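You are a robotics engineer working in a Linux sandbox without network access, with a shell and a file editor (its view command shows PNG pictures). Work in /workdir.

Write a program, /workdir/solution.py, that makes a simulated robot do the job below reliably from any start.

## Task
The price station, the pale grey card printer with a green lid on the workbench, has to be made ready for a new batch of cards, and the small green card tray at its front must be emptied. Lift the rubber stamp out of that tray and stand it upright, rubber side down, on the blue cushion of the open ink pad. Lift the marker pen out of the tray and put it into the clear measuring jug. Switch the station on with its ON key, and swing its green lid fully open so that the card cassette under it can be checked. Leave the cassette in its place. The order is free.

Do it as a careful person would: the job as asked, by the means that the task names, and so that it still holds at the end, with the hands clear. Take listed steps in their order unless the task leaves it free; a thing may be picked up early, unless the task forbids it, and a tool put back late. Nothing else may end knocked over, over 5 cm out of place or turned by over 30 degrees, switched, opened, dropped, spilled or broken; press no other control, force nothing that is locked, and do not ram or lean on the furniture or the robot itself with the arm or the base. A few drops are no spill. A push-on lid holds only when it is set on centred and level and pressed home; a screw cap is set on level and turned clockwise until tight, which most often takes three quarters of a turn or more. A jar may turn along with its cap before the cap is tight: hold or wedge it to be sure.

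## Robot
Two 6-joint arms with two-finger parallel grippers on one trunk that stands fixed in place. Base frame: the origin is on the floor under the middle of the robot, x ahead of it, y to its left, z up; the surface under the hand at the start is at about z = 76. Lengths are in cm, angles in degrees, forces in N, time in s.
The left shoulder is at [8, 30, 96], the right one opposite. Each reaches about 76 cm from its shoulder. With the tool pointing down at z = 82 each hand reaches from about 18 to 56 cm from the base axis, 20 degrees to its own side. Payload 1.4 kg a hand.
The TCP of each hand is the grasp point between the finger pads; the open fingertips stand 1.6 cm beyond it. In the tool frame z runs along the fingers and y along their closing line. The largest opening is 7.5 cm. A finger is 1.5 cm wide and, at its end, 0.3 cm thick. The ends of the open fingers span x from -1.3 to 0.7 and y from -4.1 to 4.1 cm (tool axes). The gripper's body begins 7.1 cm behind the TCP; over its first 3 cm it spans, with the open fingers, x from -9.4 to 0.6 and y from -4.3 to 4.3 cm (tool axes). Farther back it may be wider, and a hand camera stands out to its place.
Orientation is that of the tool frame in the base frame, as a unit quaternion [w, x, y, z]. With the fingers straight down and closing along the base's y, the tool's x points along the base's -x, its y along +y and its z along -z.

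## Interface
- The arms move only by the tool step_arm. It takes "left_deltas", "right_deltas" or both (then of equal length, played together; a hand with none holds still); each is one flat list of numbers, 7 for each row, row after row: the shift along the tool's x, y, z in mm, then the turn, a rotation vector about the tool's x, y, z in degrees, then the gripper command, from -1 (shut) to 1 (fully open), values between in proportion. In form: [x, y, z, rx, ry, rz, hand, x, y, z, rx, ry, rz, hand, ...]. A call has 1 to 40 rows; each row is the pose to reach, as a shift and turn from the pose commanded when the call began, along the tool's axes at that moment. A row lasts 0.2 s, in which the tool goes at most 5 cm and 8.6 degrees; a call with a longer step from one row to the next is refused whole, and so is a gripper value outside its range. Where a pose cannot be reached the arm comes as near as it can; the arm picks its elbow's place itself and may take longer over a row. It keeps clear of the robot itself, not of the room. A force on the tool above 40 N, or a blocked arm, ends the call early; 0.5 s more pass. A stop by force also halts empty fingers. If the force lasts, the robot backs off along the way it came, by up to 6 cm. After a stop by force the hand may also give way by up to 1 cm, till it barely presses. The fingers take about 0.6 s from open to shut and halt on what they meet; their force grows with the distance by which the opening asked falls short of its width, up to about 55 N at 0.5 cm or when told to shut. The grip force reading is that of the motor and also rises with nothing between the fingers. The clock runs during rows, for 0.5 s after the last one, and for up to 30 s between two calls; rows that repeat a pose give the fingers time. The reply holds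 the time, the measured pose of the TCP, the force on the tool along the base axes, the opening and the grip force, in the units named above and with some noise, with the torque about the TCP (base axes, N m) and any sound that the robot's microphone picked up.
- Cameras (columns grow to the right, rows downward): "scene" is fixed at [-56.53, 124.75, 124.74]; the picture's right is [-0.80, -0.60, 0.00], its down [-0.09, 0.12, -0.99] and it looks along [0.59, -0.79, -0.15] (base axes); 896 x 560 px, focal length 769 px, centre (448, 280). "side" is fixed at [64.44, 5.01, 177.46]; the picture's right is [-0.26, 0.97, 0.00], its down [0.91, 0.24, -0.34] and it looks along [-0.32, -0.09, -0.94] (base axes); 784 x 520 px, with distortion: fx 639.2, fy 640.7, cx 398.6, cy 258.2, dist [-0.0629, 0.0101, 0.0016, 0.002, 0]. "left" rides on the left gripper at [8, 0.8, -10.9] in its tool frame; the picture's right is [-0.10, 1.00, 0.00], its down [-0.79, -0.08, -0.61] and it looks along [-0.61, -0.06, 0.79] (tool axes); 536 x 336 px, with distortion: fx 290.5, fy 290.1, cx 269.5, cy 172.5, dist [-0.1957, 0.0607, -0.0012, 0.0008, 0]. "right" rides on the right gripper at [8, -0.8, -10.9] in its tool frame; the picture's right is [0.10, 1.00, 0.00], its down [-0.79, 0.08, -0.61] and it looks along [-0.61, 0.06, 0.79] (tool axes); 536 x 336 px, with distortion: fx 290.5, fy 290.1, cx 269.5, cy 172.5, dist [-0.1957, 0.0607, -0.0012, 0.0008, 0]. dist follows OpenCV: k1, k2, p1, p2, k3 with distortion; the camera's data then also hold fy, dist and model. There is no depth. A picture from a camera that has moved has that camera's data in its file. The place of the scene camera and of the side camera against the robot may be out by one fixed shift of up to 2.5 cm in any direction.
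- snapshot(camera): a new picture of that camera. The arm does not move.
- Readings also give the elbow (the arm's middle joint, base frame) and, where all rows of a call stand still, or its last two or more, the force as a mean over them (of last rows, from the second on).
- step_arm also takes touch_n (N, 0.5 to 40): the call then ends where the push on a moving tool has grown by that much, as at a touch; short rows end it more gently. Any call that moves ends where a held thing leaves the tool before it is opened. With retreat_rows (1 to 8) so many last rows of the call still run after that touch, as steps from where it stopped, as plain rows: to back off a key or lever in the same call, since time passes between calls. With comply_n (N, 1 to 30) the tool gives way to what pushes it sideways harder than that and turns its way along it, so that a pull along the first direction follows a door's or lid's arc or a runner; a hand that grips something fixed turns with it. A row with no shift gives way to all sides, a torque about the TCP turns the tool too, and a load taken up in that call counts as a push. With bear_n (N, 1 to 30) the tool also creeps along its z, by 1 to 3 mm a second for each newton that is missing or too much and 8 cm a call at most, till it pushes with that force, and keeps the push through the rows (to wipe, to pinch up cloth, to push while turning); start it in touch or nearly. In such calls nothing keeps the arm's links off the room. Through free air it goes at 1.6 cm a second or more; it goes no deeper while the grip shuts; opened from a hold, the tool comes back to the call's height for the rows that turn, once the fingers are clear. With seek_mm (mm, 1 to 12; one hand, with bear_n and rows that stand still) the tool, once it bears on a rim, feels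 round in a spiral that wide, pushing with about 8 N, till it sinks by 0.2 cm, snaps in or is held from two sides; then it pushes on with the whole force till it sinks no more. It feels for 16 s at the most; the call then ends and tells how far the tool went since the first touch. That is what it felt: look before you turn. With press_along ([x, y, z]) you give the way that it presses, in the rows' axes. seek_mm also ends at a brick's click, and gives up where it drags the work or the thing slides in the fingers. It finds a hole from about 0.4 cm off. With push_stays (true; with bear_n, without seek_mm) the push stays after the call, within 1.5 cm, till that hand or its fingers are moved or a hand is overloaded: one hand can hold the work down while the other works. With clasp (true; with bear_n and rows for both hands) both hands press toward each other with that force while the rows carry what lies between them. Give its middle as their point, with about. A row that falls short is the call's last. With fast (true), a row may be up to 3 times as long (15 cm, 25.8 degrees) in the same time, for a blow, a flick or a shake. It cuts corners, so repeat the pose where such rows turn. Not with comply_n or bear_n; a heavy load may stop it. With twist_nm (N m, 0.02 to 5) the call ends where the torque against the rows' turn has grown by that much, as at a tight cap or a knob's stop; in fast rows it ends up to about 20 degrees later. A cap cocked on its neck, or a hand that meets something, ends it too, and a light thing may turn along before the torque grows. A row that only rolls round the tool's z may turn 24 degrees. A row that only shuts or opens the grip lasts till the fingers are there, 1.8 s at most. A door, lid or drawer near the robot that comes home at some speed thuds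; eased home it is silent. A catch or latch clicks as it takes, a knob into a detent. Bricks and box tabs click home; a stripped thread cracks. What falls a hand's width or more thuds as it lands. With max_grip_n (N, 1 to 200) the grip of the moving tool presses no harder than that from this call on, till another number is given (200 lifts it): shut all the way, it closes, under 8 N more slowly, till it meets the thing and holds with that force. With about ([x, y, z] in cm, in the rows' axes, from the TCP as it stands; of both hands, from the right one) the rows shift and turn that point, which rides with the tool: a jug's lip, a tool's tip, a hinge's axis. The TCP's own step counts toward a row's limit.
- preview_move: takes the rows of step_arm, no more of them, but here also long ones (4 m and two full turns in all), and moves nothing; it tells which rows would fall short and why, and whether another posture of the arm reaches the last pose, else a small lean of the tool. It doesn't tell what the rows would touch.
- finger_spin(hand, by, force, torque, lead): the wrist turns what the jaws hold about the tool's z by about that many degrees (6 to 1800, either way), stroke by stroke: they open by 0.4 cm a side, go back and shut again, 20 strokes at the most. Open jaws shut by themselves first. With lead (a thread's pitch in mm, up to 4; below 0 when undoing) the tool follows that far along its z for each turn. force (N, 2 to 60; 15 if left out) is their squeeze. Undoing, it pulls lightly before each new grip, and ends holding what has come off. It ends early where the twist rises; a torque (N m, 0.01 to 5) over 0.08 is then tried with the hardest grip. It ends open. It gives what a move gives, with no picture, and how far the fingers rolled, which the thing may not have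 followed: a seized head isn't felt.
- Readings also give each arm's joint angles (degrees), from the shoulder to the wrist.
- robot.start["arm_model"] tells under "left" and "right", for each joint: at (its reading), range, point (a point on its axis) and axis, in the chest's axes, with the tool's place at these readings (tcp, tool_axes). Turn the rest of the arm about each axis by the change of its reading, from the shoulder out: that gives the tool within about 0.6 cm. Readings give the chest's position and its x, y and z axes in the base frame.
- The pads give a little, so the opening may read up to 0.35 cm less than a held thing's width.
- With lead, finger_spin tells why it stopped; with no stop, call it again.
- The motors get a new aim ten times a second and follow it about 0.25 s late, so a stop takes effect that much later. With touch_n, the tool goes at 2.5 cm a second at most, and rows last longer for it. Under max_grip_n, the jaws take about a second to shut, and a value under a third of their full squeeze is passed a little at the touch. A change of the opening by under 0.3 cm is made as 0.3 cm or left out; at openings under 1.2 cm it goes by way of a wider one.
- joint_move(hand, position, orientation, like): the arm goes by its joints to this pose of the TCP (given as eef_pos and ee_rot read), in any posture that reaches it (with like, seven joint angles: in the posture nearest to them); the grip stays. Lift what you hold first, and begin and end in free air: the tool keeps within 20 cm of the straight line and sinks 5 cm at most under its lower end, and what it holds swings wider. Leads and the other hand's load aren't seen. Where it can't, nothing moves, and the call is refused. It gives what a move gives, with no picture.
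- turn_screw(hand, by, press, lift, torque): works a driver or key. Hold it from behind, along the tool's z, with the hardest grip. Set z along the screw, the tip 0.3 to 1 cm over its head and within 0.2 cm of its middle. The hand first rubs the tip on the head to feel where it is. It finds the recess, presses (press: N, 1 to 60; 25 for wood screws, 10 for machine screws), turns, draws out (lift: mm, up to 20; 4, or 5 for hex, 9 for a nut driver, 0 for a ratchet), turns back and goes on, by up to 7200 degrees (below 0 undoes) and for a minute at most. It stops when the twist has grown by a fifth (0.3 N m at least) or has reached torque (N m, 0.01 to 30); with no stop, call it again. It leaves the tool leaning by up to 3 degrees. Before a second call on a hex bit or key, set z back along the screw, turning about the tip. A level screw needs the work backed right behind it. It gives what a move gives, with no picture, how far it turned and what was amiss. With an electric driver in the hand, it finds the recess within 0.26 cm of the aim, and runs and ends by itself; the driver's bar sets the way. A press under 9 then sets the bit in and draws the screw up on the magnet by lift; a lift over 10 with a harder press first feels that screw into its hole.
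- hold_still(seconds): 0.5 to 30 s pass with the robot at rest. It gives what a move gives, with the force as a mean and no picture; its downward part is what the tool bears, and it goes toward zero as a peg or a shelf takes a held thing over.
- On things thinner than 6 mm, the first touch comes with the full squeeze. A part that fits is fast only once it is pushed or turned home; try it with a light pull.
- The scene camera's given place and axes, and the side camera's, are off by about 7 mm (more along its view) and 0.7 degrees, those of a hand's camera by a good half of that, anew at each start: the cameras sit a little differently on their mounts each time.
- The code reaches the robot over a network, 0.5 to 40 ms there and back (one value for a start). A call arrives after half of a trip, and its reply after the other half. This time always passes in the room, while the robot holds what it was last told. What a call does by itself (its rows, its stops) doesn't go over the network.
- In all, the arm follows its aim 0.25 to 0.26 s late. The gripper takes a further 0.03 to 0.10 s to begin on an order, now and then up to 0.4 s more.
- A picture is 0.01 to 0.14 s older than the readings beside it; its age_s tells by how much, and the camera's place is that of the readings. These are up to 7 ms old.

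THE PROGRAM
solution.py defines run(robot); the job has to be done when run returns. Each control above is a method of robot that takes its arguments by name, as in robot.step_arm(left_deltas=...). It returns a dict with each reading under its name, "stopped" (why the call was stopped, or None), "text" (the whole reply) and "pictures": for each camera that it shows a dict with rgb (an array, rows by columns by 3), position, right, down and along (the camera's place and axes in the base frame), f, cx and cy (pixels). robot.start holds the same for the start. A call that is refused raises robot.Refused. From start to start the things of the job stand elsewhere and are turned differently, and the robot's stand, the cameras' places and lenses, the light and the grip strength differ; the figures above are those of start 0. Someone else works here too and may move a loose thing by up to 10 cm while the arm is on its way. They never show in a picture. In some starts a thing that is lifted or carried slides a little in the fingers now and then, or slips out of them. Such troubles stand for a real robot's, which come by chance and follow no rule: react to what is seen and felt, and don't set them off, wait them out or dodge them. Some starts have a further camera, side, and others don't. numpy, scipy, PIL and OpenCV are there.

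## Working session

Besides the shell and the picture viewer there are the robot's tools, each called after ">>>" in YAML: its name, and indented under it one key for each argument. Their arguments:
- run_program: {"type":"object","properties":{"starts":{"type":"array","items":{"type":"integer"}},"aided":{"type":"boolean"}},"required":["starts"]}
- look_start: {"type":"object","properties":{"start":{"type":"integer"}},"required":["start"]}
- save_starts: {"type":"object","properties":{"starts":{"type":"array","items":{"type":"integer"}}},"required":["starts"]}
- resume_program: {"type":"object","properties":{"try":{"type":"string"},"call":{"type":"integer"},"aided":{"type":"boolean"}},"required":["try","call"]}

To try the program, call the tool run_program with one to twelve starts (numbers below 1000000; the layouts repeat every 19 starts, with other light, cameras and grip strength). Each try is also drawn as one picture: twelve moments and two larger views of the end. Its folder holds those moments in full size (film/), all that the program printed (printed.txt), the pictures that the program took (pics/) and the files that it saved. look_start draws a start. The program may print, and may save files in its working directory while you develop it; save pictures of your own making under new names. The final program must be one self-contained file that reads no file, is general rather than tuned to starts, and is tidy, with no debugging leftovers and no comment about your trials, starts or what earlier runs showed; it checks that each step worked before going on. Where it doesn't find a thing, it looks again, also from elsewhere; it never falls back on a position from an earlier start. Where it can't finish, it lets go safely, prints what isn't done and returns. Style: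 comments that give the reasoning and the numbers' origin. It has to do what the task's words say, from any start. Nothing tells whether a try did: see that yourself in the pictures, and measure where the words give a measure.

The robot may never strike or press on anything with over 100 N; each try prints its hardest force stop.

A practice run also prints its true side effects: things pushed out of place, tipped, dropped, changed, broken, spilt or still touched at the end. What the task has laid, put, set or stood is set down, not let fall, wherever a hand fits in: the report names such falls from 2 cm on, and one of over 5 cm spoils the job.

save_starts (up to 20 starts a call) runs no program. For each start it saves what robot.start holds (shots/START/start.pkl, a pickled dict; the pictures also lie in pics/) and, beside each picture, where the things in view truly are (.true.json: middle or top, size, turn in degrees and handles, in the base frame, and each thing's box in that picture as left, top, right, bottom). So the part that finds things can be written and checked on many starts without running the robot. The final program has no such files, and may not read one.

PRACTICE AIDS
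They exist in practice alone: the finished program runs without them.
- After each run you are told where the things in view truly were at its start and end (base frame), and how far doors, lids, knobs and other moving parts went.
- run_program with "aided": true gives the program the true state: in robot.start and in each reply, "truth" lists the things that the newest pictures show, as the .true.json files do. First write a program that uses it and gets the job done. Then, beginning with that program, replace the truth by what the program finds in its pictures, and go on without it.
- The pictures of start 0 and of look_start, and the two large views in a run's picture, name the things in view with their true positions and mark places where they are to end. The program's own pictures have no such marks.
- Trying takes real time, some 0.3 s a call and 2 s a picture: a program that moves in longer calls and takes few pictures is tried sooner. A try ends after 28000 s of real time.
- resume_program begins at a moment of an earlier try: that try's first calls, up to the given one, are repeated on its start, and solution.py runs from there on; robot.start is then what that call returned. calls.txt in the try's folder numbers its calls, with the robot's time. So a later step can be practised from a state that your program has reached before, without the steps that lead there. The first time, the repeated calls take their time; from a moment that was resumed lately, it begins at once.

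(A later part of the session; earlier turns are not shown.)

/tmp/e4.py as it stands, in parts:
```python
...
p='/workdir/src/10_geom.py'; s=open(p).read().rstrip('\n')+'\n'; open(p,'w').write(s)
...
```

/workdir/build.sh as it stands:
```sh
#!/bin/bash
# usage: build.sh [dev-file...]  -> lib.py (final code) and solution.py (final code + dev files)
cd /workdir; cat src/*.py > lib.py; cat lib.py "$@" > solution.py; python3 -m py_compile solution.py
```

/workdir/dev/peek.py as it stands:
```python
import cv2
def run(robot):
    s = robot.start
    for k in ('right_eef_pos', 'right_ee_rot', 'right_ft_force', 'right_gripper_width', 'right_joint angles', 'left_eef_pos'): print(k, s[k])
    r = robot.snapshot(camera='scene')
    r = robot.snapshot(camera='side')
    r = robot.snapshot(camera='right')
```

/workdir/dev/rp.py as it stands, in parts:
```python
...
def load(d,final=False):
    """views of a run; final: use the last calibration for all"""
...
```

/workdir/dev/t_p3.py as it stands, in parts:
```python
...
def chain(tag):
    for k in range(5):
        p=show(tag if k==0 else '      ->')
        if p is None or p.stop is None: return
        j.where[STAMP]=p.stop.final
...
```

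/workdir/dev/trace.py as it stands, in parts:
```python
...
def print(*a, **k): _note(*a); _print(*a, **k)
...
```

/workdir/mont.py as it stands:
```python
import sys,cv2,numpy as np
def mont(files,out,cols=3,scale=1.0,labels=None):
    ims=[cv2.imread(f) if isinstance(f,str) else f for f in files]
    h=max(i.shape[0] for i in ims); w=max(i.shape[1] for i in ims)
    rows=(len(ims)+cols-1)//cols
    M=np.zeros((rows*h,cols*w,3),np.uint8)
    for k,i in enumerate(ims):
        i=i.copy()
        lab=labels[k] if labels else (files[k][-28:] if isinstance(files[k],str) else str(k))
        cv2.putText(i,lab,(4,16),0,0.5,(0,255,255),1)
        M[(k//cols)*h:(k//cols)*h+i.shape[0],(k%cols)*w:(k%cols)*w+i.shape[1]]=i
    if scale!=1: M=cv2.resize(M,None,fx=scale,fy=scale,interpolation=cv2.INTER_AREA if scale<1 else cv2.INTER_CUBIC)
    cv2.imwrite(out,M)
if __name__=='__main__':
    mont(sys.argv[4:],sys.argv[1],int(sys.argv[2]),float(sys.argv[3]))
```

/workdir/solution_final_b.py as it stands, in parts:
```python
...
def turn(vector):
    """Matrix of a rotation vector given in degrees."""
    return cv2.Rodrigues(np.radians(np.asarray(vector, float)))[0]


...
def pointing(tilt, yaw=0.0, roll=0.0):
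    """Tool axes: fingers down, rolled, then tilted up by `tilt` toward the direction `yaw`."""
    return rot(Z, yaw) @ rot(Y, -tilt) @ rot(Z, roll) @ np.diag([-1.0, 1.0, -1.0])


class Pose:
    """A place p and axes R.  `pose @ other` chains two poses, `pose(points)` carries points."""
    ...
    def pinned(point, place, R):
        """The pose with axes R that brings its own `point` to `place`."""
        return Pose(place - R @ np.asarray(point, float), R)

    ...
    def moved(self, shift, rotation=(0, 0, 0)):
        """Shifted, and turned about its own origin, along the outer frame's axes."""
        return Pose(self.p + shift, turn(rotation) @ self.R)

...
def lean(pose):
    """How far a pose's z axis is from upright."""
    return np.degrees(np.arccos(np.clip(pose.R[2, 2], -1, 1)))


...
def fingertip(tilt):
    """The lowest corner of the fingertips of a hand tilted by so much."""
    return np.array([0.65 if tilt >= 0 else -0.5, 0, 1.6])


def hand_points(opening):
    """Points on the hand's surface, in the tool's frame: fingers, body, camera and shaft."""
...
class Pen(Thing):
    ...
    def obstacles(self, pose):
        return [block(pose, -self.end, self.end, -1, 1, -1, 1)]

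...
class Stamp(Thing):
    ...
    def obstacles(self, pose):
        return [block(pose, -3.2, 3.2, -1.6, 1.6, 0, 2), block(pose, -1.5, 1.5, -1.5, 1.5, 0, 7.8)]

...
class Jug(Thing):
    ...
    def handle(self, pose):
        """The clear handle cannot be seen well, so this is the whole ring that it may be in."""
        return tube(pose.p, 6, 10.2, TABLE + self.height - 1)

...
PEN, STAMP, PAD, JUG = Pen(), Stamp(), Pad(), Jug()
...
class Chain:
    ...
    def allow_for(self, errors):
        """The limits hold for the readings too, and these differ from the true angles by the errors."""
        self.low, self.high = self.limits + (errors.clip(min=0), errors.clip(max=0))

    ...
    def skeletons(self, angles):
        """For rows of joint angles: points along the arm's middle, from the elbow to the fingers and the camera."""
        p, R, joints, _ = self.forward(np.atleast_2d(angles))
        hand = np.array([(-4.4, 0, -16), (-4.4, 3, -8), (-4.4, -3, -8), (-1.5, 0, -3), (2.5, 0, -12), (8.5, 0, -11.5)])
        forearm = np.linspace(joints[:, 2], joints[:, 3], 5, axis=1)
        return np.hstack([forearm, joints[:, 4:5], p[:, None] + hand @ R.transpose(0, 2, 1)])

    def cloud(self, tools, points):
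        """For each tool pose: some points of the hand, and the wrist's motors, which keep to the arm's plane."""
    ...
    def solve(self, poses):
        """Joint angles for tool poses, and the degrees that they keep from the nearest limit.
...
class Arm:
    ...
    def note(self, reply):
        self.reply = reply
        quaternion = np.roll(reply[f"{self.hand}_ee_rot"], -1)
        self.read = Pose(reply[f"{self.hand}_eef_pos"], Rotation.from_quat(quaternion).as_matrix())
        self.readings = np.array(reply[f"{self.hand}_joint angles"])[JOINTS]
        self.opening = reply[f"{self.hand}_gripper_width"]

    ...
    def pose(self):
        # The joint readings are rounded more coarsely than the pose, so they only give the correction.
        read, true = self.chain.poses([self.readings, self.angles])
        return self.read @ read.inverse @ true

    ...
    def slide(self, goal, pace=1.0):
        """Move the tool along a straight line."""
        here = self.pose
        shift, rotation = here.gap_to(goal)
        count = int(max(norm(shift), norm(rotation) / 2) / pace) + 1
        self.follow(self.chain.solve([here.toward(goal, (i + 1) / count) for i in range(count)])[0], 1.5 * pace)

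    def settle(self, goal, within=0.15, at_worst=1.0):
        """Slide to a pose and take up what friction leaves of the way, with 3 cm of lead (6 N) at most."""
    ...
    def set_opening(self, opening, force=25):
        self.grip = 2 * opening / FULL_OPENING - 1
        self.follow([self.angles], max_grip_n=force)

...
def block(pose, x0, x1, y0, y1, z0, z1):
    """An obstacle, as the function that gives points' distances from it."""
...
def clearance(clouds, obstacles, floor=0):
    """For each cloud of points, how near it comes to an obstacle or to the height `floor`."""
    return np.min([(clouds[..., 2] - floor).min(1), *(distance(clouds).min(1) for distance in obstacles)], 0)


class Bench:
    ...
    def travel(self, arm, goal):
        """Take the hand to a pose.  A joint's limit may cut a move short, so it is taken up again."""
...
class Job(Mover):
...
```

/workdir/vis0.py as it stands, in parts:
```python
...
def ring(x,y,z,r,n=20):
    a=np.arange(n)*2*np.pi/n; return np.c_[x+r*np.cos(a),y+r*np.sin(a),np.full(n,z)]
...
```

View /workdir/runs/041_start2012/pics/135_scene.png

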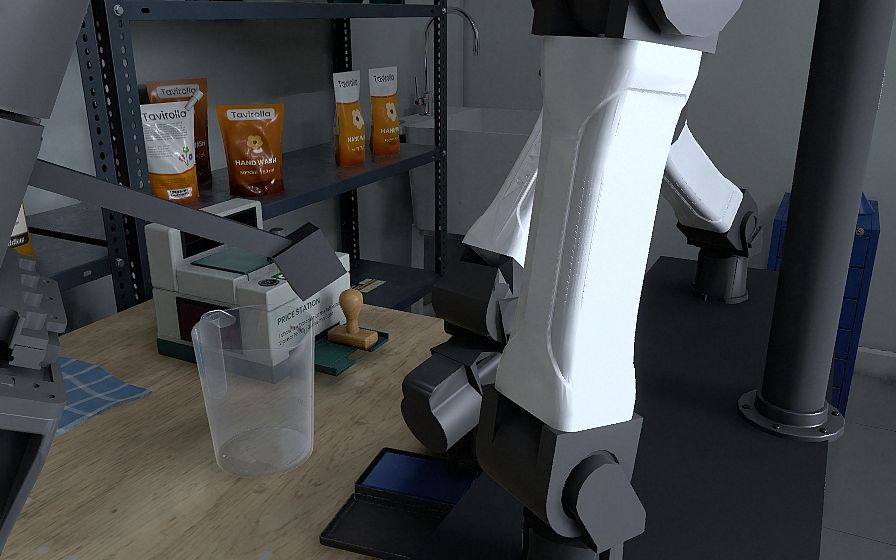

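View /workdir/v/a.png

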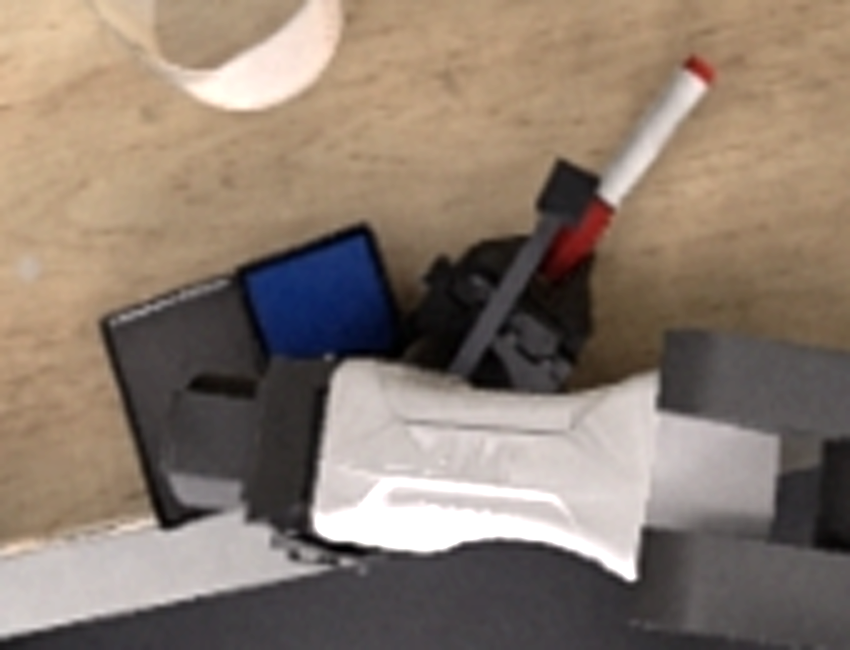

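```bash
cd /workdir; cp dev/peek.py solution.py
```

```text
(no output)
```

>>> resume_program:
  try: "036_start2008"
  call: 81

```text
start 2008: the program ran to its end; ended at 140 s after 3 calls; force stops 0; side effects: none; picture: runs/043_start2008/film.png
truly, at the start (base frame, cm): rubber stamp middle [54.0, -19.5, 82.3], turned 0.0 degrees; pad top [38.3, 39.7, 77.4], turned -171.0 degrees; marker pen middle [51.0, -13.8, 79.3], turned 0.0 degrees; measuring jug middle [53.0, 16.0, 83.2], turned 151.0 degrees; price station power key middle [60.2, -11.0, 88.6], slid to -0.0 (shut 0.0, open 0.2); price station lid middle [67.0, -17.0, 89.7], turned to -0.0 degrees (shut 0.0, open 92.0); ink pad middle [38.8, 36.1, 76.8], turned -171.0 degrees; price station print key middle [60.2, -23.0, 88.6], slid to -0.0 (shut 0.0, open 0.2); sponge middle [57.0, 38.0, 77.6]; returns card middle [60.0, 50.0, 76.0], turned -5.0 degrees; price station middle [64.3, -16.9, 85.2], turned -90.0 degrees; kitchen scale tare button middle [55.4, 60.5, 77.9], slid to -0.0 (shut 0.0, open 0.2); price station plug middle [82.8, -32.5, 84.8], turned -90.0 degrees; price station cord middle [80.7, -28.1, 77.5]; kitchen scale middle [64.0, 66.0, 76.9], turned -90.0 degrees
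truly, at the end (base frame, cm): rubber stamp middle [54.0, -19.5, 82.3], turned 0.0 degrees; pad top [38.3, 39.7, 77.4], turned -171.0 degrees; marker pen middle [46.2, -5.8, 76.9], turned 16.0 degrees; measuring jug middle [53.0, 16.0, 83.2], turned 151.0 degrees; price station power key middle [60.2, -11.0, 88.6], slid to -0.0 (shut 0.0, open 0.2); price station lid middle [67.0, -17.0, 89.7], turned to -0.0 degrees (shut 0.0, open 92.0); ink pad middle [38.8, 36.1, 76.8], turned -171.0 degrees; sponge middle [57.0, 38.0, 77.6]; returns card middle [60.0, 50.0, 76.0], turned -5.0 degrees
truly, parts that move: price station power key slides from 0 (shut) to 2 (open) mm: -0 at the start, -0 to -0 on the way, -0 at the end; price station lid turns from 0 (shut) to 92 (open) degrees: -0 at the start, -0 to -0 on the way, -0 at the end; price station print key slides from 0 (shut) to 2 (open) mm: -0 at the start, -0 to -0 on the way, -0 at the end; kitchen scale tare button slides from 0 (shut) to 2 (open) mm: -0 at the start, -0 to -0 on the way, -0 at the end
right_eef_pos [23.53, -54.32, 102.57]
right_ee_rot [0.179, 0.473, 0.859, -0.087]
right_ft_force [1.9, -1.9, 0.6]
right_gripper_width 4.5
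right_joint angles [-54.7, -4.8, 0.0, 99.3, 62.6, 90.0, 3.0]
left_eef_pos [43.31, 19.24, 99.47]
```

>>> resume_program:
  try: "036_start2008"
  call: 84

```text
start 2008: the program ran to its end; ended at 148 s after 3 calls; force stops 0; side effects: none; picture: runs/044_start2008/film.png
truly, at the start (base frame, cm): rubber stamp middle [54.0, -19.5, 82.3], turned 0.0 degrees; pad top [38.3, 39.7, 77.4], turned -171.0 degrees; marker pen middle [51.0, -13.8, 79.3], turned 0.0 degrees; measuring jug middle [53.0, 16.0, 83.2], turned 151.0 degrees; price station power key middle [60.2, -11.0, 88.6], slid to -0.0 (shut 0.0, open 0.2); price station lid middle [67.0, -17.0, 89.7], turned to -0.0 degrees (shut 0.0, open 92.0); ink pad middle [38.8, 36.1, 76.8], turned -171.0 degrees; price station print key middle [60.2, -23.0, 88.6], slid to -0.0 (shut 0.0, open 0.2); sponge middle [57.0, 38.0, 77.6]; returns card middle [60.0, 50.0, 76.0], turned -5.0 degrees; price station middle [64.3, -16.9, 85.2], turned -90.0 degrees; kitchen scale tare button middle [55.4, 60.5, 77.9], slid to -0.0 (shut 0.0, open 0.2); price station plug middle [82.8, -32.5, 84.8], turned -90.0 degrees; price station cord middle [80.7, -28.1, 77.5]; kitchen scale middle [64.0, 66.0, 76.9], turned -90.0 degrees
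truly, at the end (base frame, cm): rubber stamp middle [54.0, -19.5, 82.3], turned 0.0 degrees; pad top [38.3, 39.7, 77.4], turned -171.0 degrees; marker pen middle [46.2, -5.8, 76.9], turned 16.0 degrees; measuring jug middle [54.8, 11.3, 83.2], turned 147.0 degrees; price station power key middle [60.2, -11.0, 88.6], slid to -0.0 (shut 0.0, open 0.2); price station lid middle [67.0, -17.0, 89.7], turned to -0.0 degrees (shut 0.0, open 92.0); price station print key middle [60.2, -23.0, 88.6], slid to -0.0 (shut 0.0, open 0.2); price station middle [64.3, -16.9, 85.2], turned -90.0 degrees; price station cord middle [80.7, -28.1, 77.5]
truly, parts that move: price station power key slides from 0 (shut) to 2 (open) mm: -0 at the start, -0 to -0 on the way, -0 at the end; price station lid turns from 0 (shut) to 92 (open) degrees: -0 at the start, -0 to -0 on the way, -0 at the end; price station print key slides from 0 (shut) to 2 (open) mm: -0 at the start, -0 to -0 on the way, -0 at the end; kitchen scale tare button slides from 0 (shut) to 2 (open) mm: -0 at the start, -0 to -0 on the way, -0 at the end
right_eef_pos [23.51, -54.3, 102.54]
right_ee_rot [0.179, 0.473, 0.859, -0.087]
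right_ft_force [2.2, -1.0, 1.2]
right_gripper_width 4.5
right_joint angles [-54.7, -4.8, 0.0, 99.3, 62.6, 90.0, 3.0]
left_eef_pos [41.69, -6.99, 82.14]
```

>>> resume_program:
  try: "036_start2008"
  call: 94

```text
start 2008: the program ran to its end; ended at 169 s after 3 calls; force stops 0; side effects: marker is still touched; picture: runs/045_start2008/film.png
truly, at the start (base frame, cm): rubber stamp middle [54.0, -19.5, 82.3], turned 0.0 degrees; pad top [38.3, 39.7, 77.4], turned -171.0 degrees; marker pen middle [51.0, -13.8, 79.3], turned 0.0 degrees; measuring jug middle [53.0, 16.0, 83.2], turned 151.0 degrees; price station power key middle [60.2, -11.0, 88.6], slid to -0.0 (shut 0.0, open 0.2); price station lid middle [67.0, -17.0, 89.7], turned to -0.0 degrees (shut 0.0, open 92.0); ink pad middle [38.8, 36.1, 76.8], turned -171.0 degrees; price station print key middle [60.2, -23.0, 88.6], slid to -0.0 (shut 0.0, open 0.2); sponge middle [57.0, 38.0, 77.6]; returns card middle [60.0, 50.0, 76.0], turned -5.0 degrees; price station middle [64.3, -16.9, 85.2], turned -90.0 degrees; kitchen scale tare button middle [55.4, 60.5, 77.9], slid to -0.0 (shut 0.0, open 0.2); price station plug middle [82.8, -32.5, 84.8], turned -90.0 degrees; price station cord middle [80.7, -28.1, 77.5]; kitchen scale middle [64.0, 66.0, 76.9], turned -90.0 degrees
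truly, at the end (base frame, cm): rubber stamp middle [54.0, -19.5, 82.3], turned 0.0 degrees; pad top [38.3, 39.7, 77.4], turned -171.0 degrees; marker pen middle [49.4, 13.7, 118.9], turned 21.0 degrees; measuring jug middle [54.8, 11.3, 83.2], turned 147.0 degrees; price station power key middle [60.2, -11.0, 88.6], slid to -0.0 (shut 0.0, open 0.2); price station lid middle [67.0, -17.0, 89.7], turned to -0.0 degrees (shut 0.0, open 92.0)
truly, parts that move: price station power key slides from 0 (shut) to 2 (open) mm: -0 at the start, -0 to -0 on the way, -0 at the end; price station lid turns from 0 (shut) to 92 (open) degrees: -0 at the start, -0 to -0 on the way, -0 at the end; price station print key slides from 0 (shut) to 2 (open) mm: -0 at the start, -0 to -0 on the way, -0 at the end; kitchen scale tare button slides from 0 (shut) to 2 (open) mm: -0 at the start, -0 to -0 on the way, -0 at the end
right_eef_pos [23.48, -54.28, 102.54]
right_ee_rot [0.178, 0.473, 0.859, -0.087]
right_ft_force [1.4, -1.4, 0.2]
right_gripper_width 4.5
right_joint angles [-54.7, -4.9, 0.0, 99.4, 62.7, 90.0, 3.0]
left_eef_pos [46.52, 13.51, 122.75]
```

```bash
cd /workdir; cat dev/log.py dev/rp.py; ./build.sh dev/log.py dev/trace.py
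```

```text
# ---- development logging (not part of the final program)
import pickle as _pickle, time as _time, traceback as _tb
np.set_printoptions(precision=2, suppress=True, linewidth=170)
LOG = []; CALLS = []
TRUTH = {}
class _Proxy:
    def __init__(s, robot):
        s._r = robot; s.start = robot.start; s.Refused = robot.Refused; s.n = 0; s._truth(robot.start)
    def _truth(s, r):
        for t in r.get('truth') or []: TRUTH[t['name']] = t
    def __getattr__(s, k):
        f = getattr(s._r, k)
        def call(**kw):
            r = f(**kw); s.n += 1; s._truth(r)
            if k != 'snapshot': CALLS.append((s.n, k, {a: b for a, b in kw.items()}, {a: b for a, b in r.items() if a not in ('pictures',)}))
            if r.get('stopped'): print('   [call %d %s stopped: %s]' % (s.n, k, r['stopped']))
            for line in r.get('text', '').split('\n'):
                if 'heard' in line and 'click' not in line: print('   [call %d %s]' % (s.n, line))
            return r
        return call
_view = Arm.view
def _logged_view(arm):
    picture = arm.picture(); v = arm.view_of(picture)
    LOG.append(dict(hand=arm.hand, call=arm.robot.n, picture={k: x for k, x in picture.items() if k != 'rgb'},
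                    png=cv2.imencode('.png', picture['rgb'])[1], reply={k: x for k, x in arm.reply.items() if k not in ('pictures', 'truth', 'text')},
                    errors=arm.errors.copy(), mount=arm.mount_error.copy(), bench=arm.bench, truth=dict(TRUTH), where={t.name: (p.p, p.R) for t, p in BENCH[0].where.items()},
                    loads={a.hand: (a.load.thing.name, a.load.grip.p, a.load.grip.R) for a in BENCH[0].arms if a.load},
                    station=None if BENCH[0].station is None else (BENCH[0].station.p, BENCH[0].station.R)))
    v.index = len(LOG) - 1
    return v
Arm.view = _logged_view
BENCH = [None]
_binit = Bench.__init__
def _bench_init(s, robot): _binit(s, robot); BENCH[0] = s
Bench.__init__ = _bench_init
def _logged(body):
    def run(robot):
        t = _time.time(); p = _Proxy(robot)
        try: body(p)
        except Exception: _tb.print_exc(file=__import__('sys').stdout)
        b = BENCH[0]
        _pickle.dump(dict(views=LOG, calls=CALLS, start={k: x for k, x in robot.start.items() if k != 'pictures'}, errors={a.hand: a.errors for a in b.arms},
                          station=None if b.station is None else (b.station.p, b.station.R)), open('log.pkl', 'wb'))
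        print('calls', p.n, 'views', len(LOG), 'real s', round(_time.time() - t), 'cpu', round(_time.process_time()))
    return run
import sys; sys.path.insert(0,'/workdir')
from lib import *
import lib,pickle,glob,time
from mont import mont
np.set_printoptions(precision=2,suppress=True,linewidth=170)
class Fake: pass
def load(d,final=False):
    """views of a run; final: use the last calibration for all"""
    L=pickle.load(open(f'/workdir/runs/{d}/log.pkl','rb')); r=Fake(); r.start=L['start']; b=Bench(r); V=[]
    b.station=Pose(*L['station']) if L['station'] else None
    for e in L['views']:
        a=b.left if e['hand']=='left' else b.right
        a.note(e['reply']); a.errors=L['errors'][e['hand']] if final else e['errors']; a.mount_error=e['mount']; a.bench=e['bench']
        rgb=cv2.imdecode(e['png'],1); v=a.view_of({**e['picture'],'rgb':rgb}); v.raw=rgb; v.hand=e['hand']; v.tool=a.pose; v.truth=e['truth']; v.call=e['call']; v.opening=a.opening; v.reply=e['reply']; V.append(v)
    return b,V
def truth_pose(b,T,name):
    K=np.r_[np.array(T['price station lid']['centre'][:2])-[6.8,0],76]; M=b.station@Pose(-K)
    if name=='pad': t=T['pad']; return M@Pose.level(*t['top'],t['yaw'])
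    if name=='jug': t=T['measuring jug']; return M@Pose(np.r_[t['centre'][:2],76]-1.35*rot(Z,t['yaw'])@X,rot(Z,t['yaw']))
    if name=='pen': t=T['marker pen']; return M@Pose.level(*t['centre'],t['yaw'])
    if name=='stamp': t=T['rubber stamp']; return M@Pose.level(*t['centre'][:2],t['foot_top_z'][0],t['yaw'])
def draw(view,parts=None,pose=None,im=None,s=2,gain=True):
    if im is None:
        raw=view.raw.astype('f4'); raw=(raw*(min(2,110/raw[:150].mean()) if gain else 1)).clip(0,255).astype('u1')
        im=cv2.resize(raw[...,::-1],None,fx=s,fy=s,interpolation=cv2.INTER_CUBIC)
    if parts is not None:
        P,px,n,ok=view.edges(parts,pose,2)
        for u,o in zip(view.project(pose(P)),ok): cv2.circle(im,tuple((u*s+(s-1)/2).round().astype(int)),max(1,s//2) if s>1 else 0,(0,255,0) if o else (255,0,255),-1)
    return im
def crop(im,view,p,w=110,h=90,s=2):
    u=(view.project(p)*s).astype(int); x=int(np.clip(u[0]-w*s,0,im.shape[1]-2*w*s)); y=int(np.clip(u[1]-h*s,0,im.shape[0]-2*h*s))
    return im[y:y+2*h*s,x:x+2*w*s]
if __name__=='__main__':
    b,V=load(sys.argv[1]); ids=list(map(int,sys.argv[2:])) or range(len(V))
    mont([draw(V[i],s=1) for i in ids],'/workdir/v/a.png',3 if len(ids)<=12 else 4,1 if len(ids)<=12 else .75,labels=[f'{i} {V[i].hand} c{V[i].call}' for i in ids])
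```

>>> run_program:
  starts: [2008]

```text
start 2008: the program ran to its end; ended at 415 s after 223 calls; force stops 0; side effects: none; picture: runs/046_start2008/film.png
truly, at the start (base frame, cm): rubber stamp middle [54.0, -19.5, 82.3], turned 0.0 degrees; pad top [38.3, 39.7, 77.4], turned -171.0 degrees; marker pen middle [51.0, -13.8, 79.3], turned 0.0 degrees; measuring jug middle [53.0, 16.0, 83.2], turned 151.0 degrees; price station power key middle [60.2, -11.0, 88.6], slid to -0.0 (shut 0.0, open 0.2); price station lid middle [67.0, -17.0, 89.7], turned to -0.0 degrees (shut 0.0, open 92.0); ink pad middle [38.8, 36.1, 76.8], turned -171.0 degrees; price station print key middle [60.2, -23.0, 88.6], slid to -0.0 (shut 0.0, open 0.2); sponge middle [57.0, 38.0, 77.6]; returns card middle [60.0, 50.0, 76.0], turned -5.0 degrees; price station middle [64.3, -16.9, 85.2], turned -90.0 degrees; kitchen scale tare button middle [55.4, 60.5, 77.9], slid to -0.0 (shut 0.0, open 0.2); price station plug middle [82.8, -32.5, 84.8], turned -90.0 degrees; price station cord middle [80.7, -28.1, 77.5]; kitchen scale middle [64.0, 66.0, 76.9], turned -90.0 degrees
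truly, at the end (base frame, cm): rubber stamp middle [38.3, 39.7, 81.3], turned 9.0 degrees; pad top [38.3, 39.7, 77.4], turned -171.0 degrees; marker pen middle [55.1, 15.3, 81.9], turned 122.0 degrees; measuring jug middle [53.0, 16.0, 83.2], turned 151.0 degrees; price station power key middle [60.3, -11.0, 88.6], slid to -0.0 (shut 0.0, open 0.2); price station lid middle [72.0, -17.0, 94.5], turned to 92.0 degrees (shut 0.0, open 92.0); ink pad middle [38.8, 36.1, 76.8], turned -171.0 degrees; kitchen scale tare button middle [55.4, 60.5, 77.9], slid to -0.0 (shut 0.0, open 0.2)
truly, parts that move: price station power key slides from 0 (shut) to 2 (open) mm: -0 at the start, -0 to -0 on the way, -0 at the end; price station lid turns from 0 (shut) to 92 (open) degrees: -0 at the start, -0 to 92 on the way, 92 at the end; price station print key slides from 0 (shut) to 2 (open) mm: -0 at the start, -0 to -0 on the way, -0 at the end; kitchen scale tare button slides from 0 (shut) to 2 (open) mm: -0 at the start, -0 to -0 on the way, -0 at the end; right workbench drawer slides from 0 (shut) to 475 (open) mm: 0 at the start, 0 to 0 on the way, 0 at the end; middle workbench drawer slides from 0 (shut) to 475 (open) mm: 0 at the start, 0 to 0 on the way, 0 at the end
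Done: the pen is in the jug, the stamp is on the ink pad, the station is on and its lid is open.
presses 1
calls 223 views 39 real s 405 cpu 28
```

```bash
cd /workdir/dev; cat > t_path.py <<'E'
"""least distance of the commanded paths from the jug (wall, true handle side) : RUN from to"""
from rp import *
d=sys.argv[1]; a,z=int(sys.argv[2]),int(sys.argv[3])
L=pickle.load(open(f'/workdir/runs/{d}/log.pkl','rb')); b,V=load(d)
for arm in b.arms: arm.errors=L['errors'][arm.hand]
prev=L['start']
for n,k,kw,r in L['calls']:
    if a<=n<=z and k=='step_arm':
        h='left' if 'left_deltas' in kw else 'right'; arm=getattr(b,h); arm.note(prev)
        W=[e['where'] for e in L['views'] if e['call']<n][-1]
        if 'measuring jug' in W:
            jug=Pose(*W['measuring jug']); rows=np.array(kw[h+'_deltas']).reshape(-1,7)
            tools=[arm.pose@Pose(row[:3]/10,turn(row[3:6])) for row in rows]
            cl=arm.chain.cloud(tools,hand_points(arm.opening))
            w=clearance(cl,JUG.obstacles(jug)); ring=clearance(cl,[JUG.handle(jug)])
            sk=arm.chain.skeletons(arm.chain.solve(tools)[0]); s=clearance(sk[:,:6],[JUG.handle(jug)])
            print(n,h,len(rows),'from',np.array(prev[h+'_eef_pos']),'to',np.array(r[h+'_eef_pos']),'wall %.1f ring %.1f (row %d) forearm axis %.1f'%(w.min(),ring.min(),ring.argmin(),s.min()),'jug',jug.p[:2])
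    prev=r
E
python3 t_path.py 046_start2008 74 95; sed -n 74,90p ../runs/046_start2008/calls.txt | tr '\n' ';'; echo; for f in 099_left 104_left; do python3 -c "
import json;j=json.load(open('../runs/036_start2008/pics/$f.json'));print({k:j[k] for k in j if k in('position','along')})"; done; ls ../runs/046_start2008/pics | grep left.json | tr '\n' ' '
```

```text
76 right 26 from [47.33 -7.49 89.3 ] to [ 23.81 -54.55 102.71] wall 14.9 ring 13.0 (row 0) forearm axis 24.0 jug [54.07 15.53]
77 left 18 from [ 22.81  53.94 103.04] to [43.42 18.99 99.45] wall 8.4 ring 7.8 (row 16) forearm axis 27.3 jug [54.07 15.53]
80 left 2 from [43.42 18.99 99.45] to [43.37 19.04 99.45] wall 8.6 ring 8.4 (row 0) forearm axis 28.2 jug [54.07 15.53]
81 left 30 from [43.37 19.04 99.45] to [44.16 -7.07 82.27] wall 4.6 ring 3.0 (row 15) forearm axis 22.5 jug [54.07 15.53]
84 left 4 from [44.18 -7.08 82.23] to [44.3  -7.46 80.19] wall 15.3 ring 11.9 (row 2) forearm axis 26.2 jug [54.48 15.58]
85 left 2 from [44.3  -7.46 80.19] to [44.03 -7.18 79.86] wall 15.4 ring 11.9 (row 0) forearm axis 26.2 jug [54.48 15.58]
86 left 4 from [44.03 -7.18 79.86] to [43.82 -7.11 77.91] wall 15.1 ring 11.3 (row 2) forearm axis 25.5 jug [54.48 15.58]
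87 left 2 from [43.82 -7.11 77.91] to [43.8  -7.13 77.9 ] wall 15.2 ring 11.4 (row 0) forearm axis 25.6 jug [54.48 15.58]
88 left 2 from [43.8  -7.13 77.9 ] to [43.98 -7.35 77.86] wall 15.1 ring 11.4 (row 0) forearm axis 25.6 jug [54.48 15.58]
89 left 2 from [43.98 -7.35 77.86] to [44.03 -7.45 77.86] wall 15.2 ring 11.5 (row 0) forearm axis 25.6 jug [54.48 15.58]
90 left 6 from [44.03 -7.45 77.86] to [43.57 -6.61 80.44] wall 15.3 ring 11.7 (row 0) forearm axis 25.9 jug [54.48 15.58]
91 left 40 from [43.57 -6.61 80.44] to [ 52.01  13.04 113.48] wall 12.0 ring 10.6 (row 18) forearm axis 26.7 jug [54.48 15.58]
92 left 14 from [ 52.01  13.04 113.48] to [ 54.38  15.54 105.21] wall 14.5 ring 14.6 (row 12) forearm axis 32.6 jug [54.48 15.58]
95 right 29 from [ 23.68 -54.47 102.6 ] to [ 40.92   3.34 100.36] wall 13.6 ring 10.8 (row 27) forearm axis 27.6 jug [54.48 15.58]
74 124.3 s hold_still;75 124.4 s snapshot;76 130.7 s step_arm;77 134.9 s step_arm;78 135.9 s hold_still;79 136.0 s snapshot;80 139.5 s step_arm;81 146.2 s step_arm;82 147.3 s hold_still;83 147.3 s snapshot;84 148.9 s step_arm;85 149.8 s step_arm;86 151.2 s step_arm;87 152.1 s step_arm;88 153.1 s step_arm;89 155.9 s step_arm;90 157.7 s step_arm;
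{'position': [33.41, 22.87, 107.97], 'along': [0.7461, -0.279, -0.6047]}
{'position': [42.78, -7.29, 95.62], 'along': [-0.1039, 0.0152, -0.9945]}
000_left.json 003_left.json 026_left.json 030_left.json 033_left.json 037_left.json 048_left.json 062_left.json 098_left.json 103_left.json 116_left.json 125_left.json 136_left.json 146_left.json 155_left.json 184_left.json 189_left.json 201_left.json 203_left.json 213_left.json 256_left.json 259_left.json 
```

```bash
cd /workdir; cat > dev/touch_rail.py <<'E'


def run(robot):
    import pickle
    np.set_printoptions(precision=2, suppress=True)
    start = dict(robot.start); start.update({k: v for k, v in START.items() if k in ('arm_model', 'chest position', 'chest axes')})
    class R:
        pass
    r = R(); r.start = start; r.Refused = robot.Refused; r.step_arm = robot.step_arm; r.hold_still = robot.hold_still; r.snapshot = robot.snapshot
    job = Job(r)
    for arm in job.arms:
        arm.errors = np.array(ERRORS[arm.hand]); arm.chain.allow_for(arm.errors)
    job.station = Pose(*map(np.array, STATION_AT)); job.where[JUG] = Pose((54.1, 15.5, 76))
    arm = job.left
    for opening in (4.5, 1.8):
        arm.set_opening(opening)
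        for tilt in (-20, -33, -42, -48):
            tool = Pose.pinned(fingertip(tilt), np.array([32, 8, 76]), pointing(tilt, -40))
            if arm.chain.solve([tool, tool.moved(6 * Z)])[1].min() < 0:
                print('out of reach', tilt); continue
            job.travel(arm, tool.moved(7 * Z))
            arm.settle(tool.moved(5 * Z), within=0.3)
            last, steps = None, 0
            for step in range(16):
                z0 = arm.pose.p[2]
                arm.slide(arm.pose.moved(-0.5 * Z), pace=0.5); steps += 1
                P = arm.pose
                if step > 3:
                    print(opening, tilt, 'lean %.1f' % (180 - lean(P)), 'tip %.2f' % (P(fingertip(tilt))[2] - 76), 'corner7.1 %.2f' % (P((-9.4, 0, -7.1))[2] - 76),
                          'side %.1f' % np.degrees(P.R[2, 1]), 'F', arm.reply['left_ft_force'], arm.reply['left_wrist_torque'])
                if step > 3 and z0 - P.p[2] < 0.15:
                    last = (last or 0) + 1
                    if last == 2: break
            arm.slide(arm.pose.moved(6 * Z))
E
python3 - <<'E'
import pickle,numpy as np
L=pickle.load(open('/workdir/runs/046_start2008/log.pkl','rb'))
def plain(x):
    if isinstance(x,dict): return {k:plain(v) for k,v in x.items()}
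    if isinstance(x,(list,tuple,np.ndarray)): return [plain(v) for v in x]
    return float(x) if isinstance(x,(np.floating,np.integer)) else x
open('/workdir/dev/_consts.py','w').write('\nSTART=%r\nERRORS=%r\nSTATION_AT=%r\n'%(plain({k:L['start'][k] for k in('arm_model','chest position','chest axes')}),plain(L['errors']),plain(L['station'])))
E
./build.sh dev/_consts.py dev/touch_rail.py
```

```text
(no output)
```

>>> resume_program:
  try: "046_start2008"
  call: 39

```text
start 2008: the program ran to its end; ended at 112 s after 38 calls; force stops 0; side effects: none; picture: runs/047_start2008/film.png
truly, at the start (base frame, cm): rubber stamp middle [54.0, -19.5, 82.3], turned 0.0 degrees; pad top [38.3, 39.7, 77.4], turned -171.0 degrees; marker pen middle [51.0, -13.8, 79.3], turned 0.0 degrees; measuring jug middle [53.0, 16.0, 83.2], turned 151.0 degrees; price station power key middle [60.2, -11.0, 88.6], slid to -0.0 (shut 0.0, open 0.2); price station lid middle [67.0, -17.0, 89.7], turned to -0.0 degrees (shut 0.0, open 92.0); ink pad middle [38.8, 36.1, 76.8], turned -171.0 degrees; price station print key middle [60.2, -23.0, 88.6], slid to -0.0 (shut 0.0, open 0.2); sponge middle [57.0, 38.0, 77.6]; returns card middle [60.0, 50.0, 76.0], turned -5.0 degrees; price station middle [64.3, -16.9, 85.2], turned -90.0 degrees; kitchen scale tare button middle [55.4, 60.5, 77.9], slid to -0.0 (shut 0.0, open 0.2); price station plug middle [82.8, -32.5, 84.8], turned -90.0 degrees; price station cord middle [80.7, -28.1, 77.5]; kitchen scale middle [64.0, 66.0, 76.9], turned -90.0 degrees
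truly, at the end (base frame, cm): rubber stamp middle [54.0, -19.5, 82.3], turned 0.0 degrees; pad top [38.3, 39.7, 77.4], turned -171.0 degrees; marker pen middle [51.0, -13.8, 79.3], turned 0.0 degrees; measuring jug middle [53.0, 16.0, 83.2], turned 151.0 degrees; price station power key middle [60.2, -11.0, 88.6], slid to -0.0 (shut 0.0, open 0.2); price station lid middle [67.0, -17.0, 89.7], turned to -0.0 degrees (shut 0.0, open 92.0); ink pad middle [38.8, 36.1, 76.8], turned -171.0 degrees; sponge middle [57.0, 38.0, 77.6]; price station print key middle [60.2, -23.0, 88.6], slid to -0.0 (shut 0.0, open 0.2); price station middle [64.3, -16.9, 85.2], turned -90.0 degrees
truly, parts that move: price station power key slides from 0 (shut) to 2 (open) mm: -0 at the start, -0 to -0 on the way, -0 at the end; price station lid turns from 0 (shut) to 92 (open) degrees: -0 at the start, -0 to -0 on the way, -0 at the end; price station print key slides from 0 (shut) to 2 (open) mm: -0 at the start, -0 to -0 on the way, -0 at the end; kitchen scale tare button slides from 0 (shut) to 2 (open) mm: -0 at the start, -0 to -0 on the way, -0 at the end
4.5 -20 lean 20.2 tip 2.49 corner7.1 7.58 side -0.1 F [-1.6, 1.3, 1.9] [0.05, 0.03, 0.02]
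4.5 -20 lean 20.0 tip 2.11 corner7.1 7.24 side -0.1 F [-0.4, 1.3, 1.8] [0.06, 0.01, 0.05]
4.5 -20 lean 20.1 tip 1.64 corner7.1 6.75 side -0.0 F [-0.5, 1.5, 1.3] [0.05, 0.03, 0.02]
4.5 -20 lean 20.1 tip 1.20 corner7.1 6.32 side -0.1 F [-1.3, 1.7, 1.7] [0.03, 0.04, 0.0]
4.5 -20 lean 19.9 tip 0.66 corner7.1 5.82 side -0.0 F [1.0, -0.1, 2.5] [0.04, 0.05, -0.02]
4.5 -20 lean 20.1 tip 0.22 corner7.1 5.33 side -0.0 F [-0.1, 0.0, 3.3] [0.01, -0.11, 0.02]
4.5 -20 lean 20.1 tip 0.20 corner7.1 5.31 side -0.1 F [0.5, -0.1, 3.3] [-0.01, -0.04, -0.02]
4.5 -20 lean 20.1 tip 0.17 corner7.1 5.28 side 0.2 F [-0.2, 1.4, 6.9] [-0.05, -0.09, 0.05]
out of reach -33
out of reach -42
out of reach -48
1.8 -20 lean 18.6 tip 3.20 corner7.1 8.61 side -0.1 F [0.3, -0.6, 1.2] [0.01, 0.04, 0.03]
1.8 -20 lean 18.8 tip 2.65 corner7.1 8.01 side -0.0 F [-0.7, -1.1, 2.0] [0.06, -0.03, 0.03]
1.8 -20 lean 18.8 tip 2.11 corner7.1 7.48 side -0.1 F [-0.5, 0.3, 1.5] [0.07, 0.01, 0.06]
1.8 -20 lean 18.8 tip 1.61 corner7.1 6.97 side -0.1 F [-1.0, 0.1, 1.1] [0.04, 0.02, 0.01]
1.8 -20 lean 18.9 tip 0.98 corner7.1 6.32 side -0.2 F [-0.5, 0.1, 1.1] [0.05, 0.03, 0.0]
1.8 -20 lean 18.7 tip 0.43 corner7.1 5.82 side -0.0 F [1.0, -0.8, 0.6] [0.05, 0.01, 0.0]
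1.8 -20 lean 18.5 tip 0.16 corner7.1 5.60 side -0.0 F [-1.3, 1.2, 3.3] [-0.04, -0.1, -0.01]
1.8 -20 lean 18.5 tip 0.15 corner7.1 5.58 side -0.0 F [-2.6, 1.1, 4.1] [0.0, -0.1, -0.04]
1.8 -20 lean 18.5 tip 0.11 corner7.1 5.55 side -0.0 F [-0.7, 1.3, 6.3] [-0.02, -0.12, -0.05]
out of reach -33
out of reach -42
out of reach -48
```

```bash
cd /workdir; python3 - <<'E'
s=open('dev/touch_rail.py').read()
s=s.replace("""            tool = Pose.pinned(fingertip(tilt), np.array([32, 8, 76]), pointing(tilt, -40))
""","""            tools = [Pose.pinned(fingertip(tilt), np.array([x, y, 76]), pointing(tilt, yaw)) for x in range(28, 46, 2) for y in range(-8, 14, 2) for yaw in range(-180, 180, 10)]
            ease = job.ease(arm, PEN, [t.moved(9 * Z) for t in tools], [t.moved(4 * Z) for t in tools], [block(Pose((38, 38, 76)), -9, 9, -12, 9, 0, 9), block(job.station, -14, 0, -9, 9, 0, 12)])
            ease = np.minimum(ease, arm.chain.solve(tools)[1] / 12)
            tool = tools[ease.argmax()]; print('at', tool.p, tool.yaw, ease.max())
""").replace("(-20, -33, -42, -48)","(-33, -42, -48)").replace("if step > 3:\n","if step > 3 and z0 - P.p[2] < 0.3:\n")
open('dev/touch_rail.py','w').write(s)
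E
./build.sh dev/_consts.py dev/touch_rail.py
```

```text
(no output)
```

>>> resume_program:
  try: "046_start2008"
  call: 39

```text
start 2008: the program ran to its end; ended at 178 s after 87 calls; force stops 0; side effects: none; picture: runs/048_start2008/film.png
truly, at the start (base frame, cm): rubber stamp middle [54.0, -19.5, 82.3], turned 0.0 degrees; pad top [38.3, 39.7, 77.4], turned -171.0 degrees; marker pen middle [51.0, -13.8, 79.3], turned 0.0 degrees; measuring jug middle [53.0, 16.0, 83.2], turned 151.0 degrees; price station power key middle [60.2, -11.0, 88.6], slid to -0.0 (shut 0.0, open 0.2); price station lid middle [67.0, -17.0, 89.7], turned to -0.0 degrees (shut 0.0, open 92.0); ink pad middle [38.8, 36.1, 76.8], turned -171.0 degrees; price station print key middle [60.2, -23.0, 88.6], slid to -0.0 (shut 0.0, open 0.2); sponge middle [57.0, 38.0, 77.6]; returns card middle [60.0, 50.0, 76.0], turned -5.0 degrees; price station middle [64.3, -16.9, 85.2], turned -90.0 degrees; kitchen scale tare button middle [55.4, 60.5, 77.9], slid to -0.0 (shut 0.0, open 0.2); price station plug middle [82.8, -32.5, 84.8], turned -90.0 degrees; price station cord middle [80.7, -28.1, 77.5]; kitchen scale middle [64.0, 66.0, 76.9], turned -90.0 degrees
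truly, at the end (base frame, cm): rubber stamp middle [54.0, -19.5, 82.3], turned 0.0 degrees; pad top [38.3, 39.7, 77.4], turned -171.0 degrees; marker pen middle [51.0, -13.8, 79.3], turned 0.0 degrees; measuring jug middle [53.0, 16.0, 83.2], turned 151.0 degrees; price station power key middle [60.2, -11.0, 88.6], slid to -0.0 (shut 0.0, open 0.2); price station lid middle [67.0, -17.0, 89.7], turned to -0.0 degrees (shut 0.0, open 92.0); price station print key middle [60.2, -23.0, 88.6], slid to -0.0 (shut 0.0, open 0.2); price station middle [64.3, -16.9, 85.2], turned -90.0 degrees
truly, parts that move: price station power key slides from 0 (shut) to 2 (open) mm: -0 at the start, -0 to -0 on the way, -0 at the end; price station lid turns from 0 (shut) to 92 (open) degrees: -0 at the start, -0 to -0 on the way, -0 at the end; price station print key slides from 0 (shut) to 2 (open) mm: -0 at the start, -0 to -0 on the way, -0 at the end; kitchen scale tare button slides from 0 (shut) to 2 (open) mm: -0 at the start, -0 to -0 on the way, -0 at the end
at [28.39 -7.77 77.61] -150.0 1.0
4.5 -33 lean 33.8 tip 0.20 corner7.1 2.48 side 1.2 F [-3.1, 4.0, 4.0] [0.04, -0.13, 0.02]
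4.5 -33 lean 34.1 tip 0.16 corner7.1 2.38 side 1.0 F [-4.5, 5.2, 3.5] [0.05, -0.1, 0.03]
4.5 -33 lean 35.0 tip 0.15 corner7.1 2.17 side 0.9 F [-3.6, 5.2, 6.2] [-0.02, -0.08, 0.04]
at [28.54 -7.55 77.52] -140.0 1.0
4.5 -42 lean 42.6 tip 0.88 corner7.1 1.27 side 0.4 F [-3.6, 2.6, 4.2] [0.36, -0.38, -0.03]
4.5 -42 lean 43.1 tip 0.92 corner7.1 1.19 side 0.5 F [-3.1, 2.7, 7.9] [0.57, -0.49, 0.04]
at [28.65 -7.45 77.44] -140.0 1.0
4.5 -48 lean 48.3 tip 2.01 corner7.1 1.14 side 0.2 F [-5.2, 2.8, 4.0] [0.2, -0.21, 0.03]
4.5 -48 lean 48.3 tip 1.97 corner7.1 1.10 side 0.3 F [-4.5, 1.9, 6.9] [0.42, -0.35, 0.0]
at [28.39 -7.77 77.61] -150.0 1.0
1.8 -33 lean 32.7 tip 0.15 corner7.1 2.67 side -0.5 F [-2.6, 3.1, 3.6] [0.08, -0.11, -0.03]
1.8 -33 lean 33.4 tip 0.18 corner7.1 2.55 side -0.5 F [-2.3, 3.4, 6.1] [0.1, -0.08, -0.02]
at [28.54 -7.55 77.52] -140.0 1.0
1.8 -42 lean 42.1 tip 0.86 corner7.1 1.35 side -0.8 F [-0.6, 1.2, 2.9] [0.37, -0.24, -0.07]
1.8 -42 lean 42.1 tip 0.83 corner7.1 1.32 side -0.6 F [-4.1, 2.7, 5.5] [0.4, -0.38, -0.06]
at [28.65 -7.45 77.44] -140.0 1.0
1.8 -48 lean 48.3 tip 2.00 corner7.1 1.15 side 0.4 F [-5.2, 2.3, 3.8] [0.23, -0.28, -0.01]
1.8 -48 lean 48.3 tip 1.95 corner7.1 1.09 side 0.6 F [-3.9, 3.8, 6.5] [0.43, -0.48, 0.07]
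```

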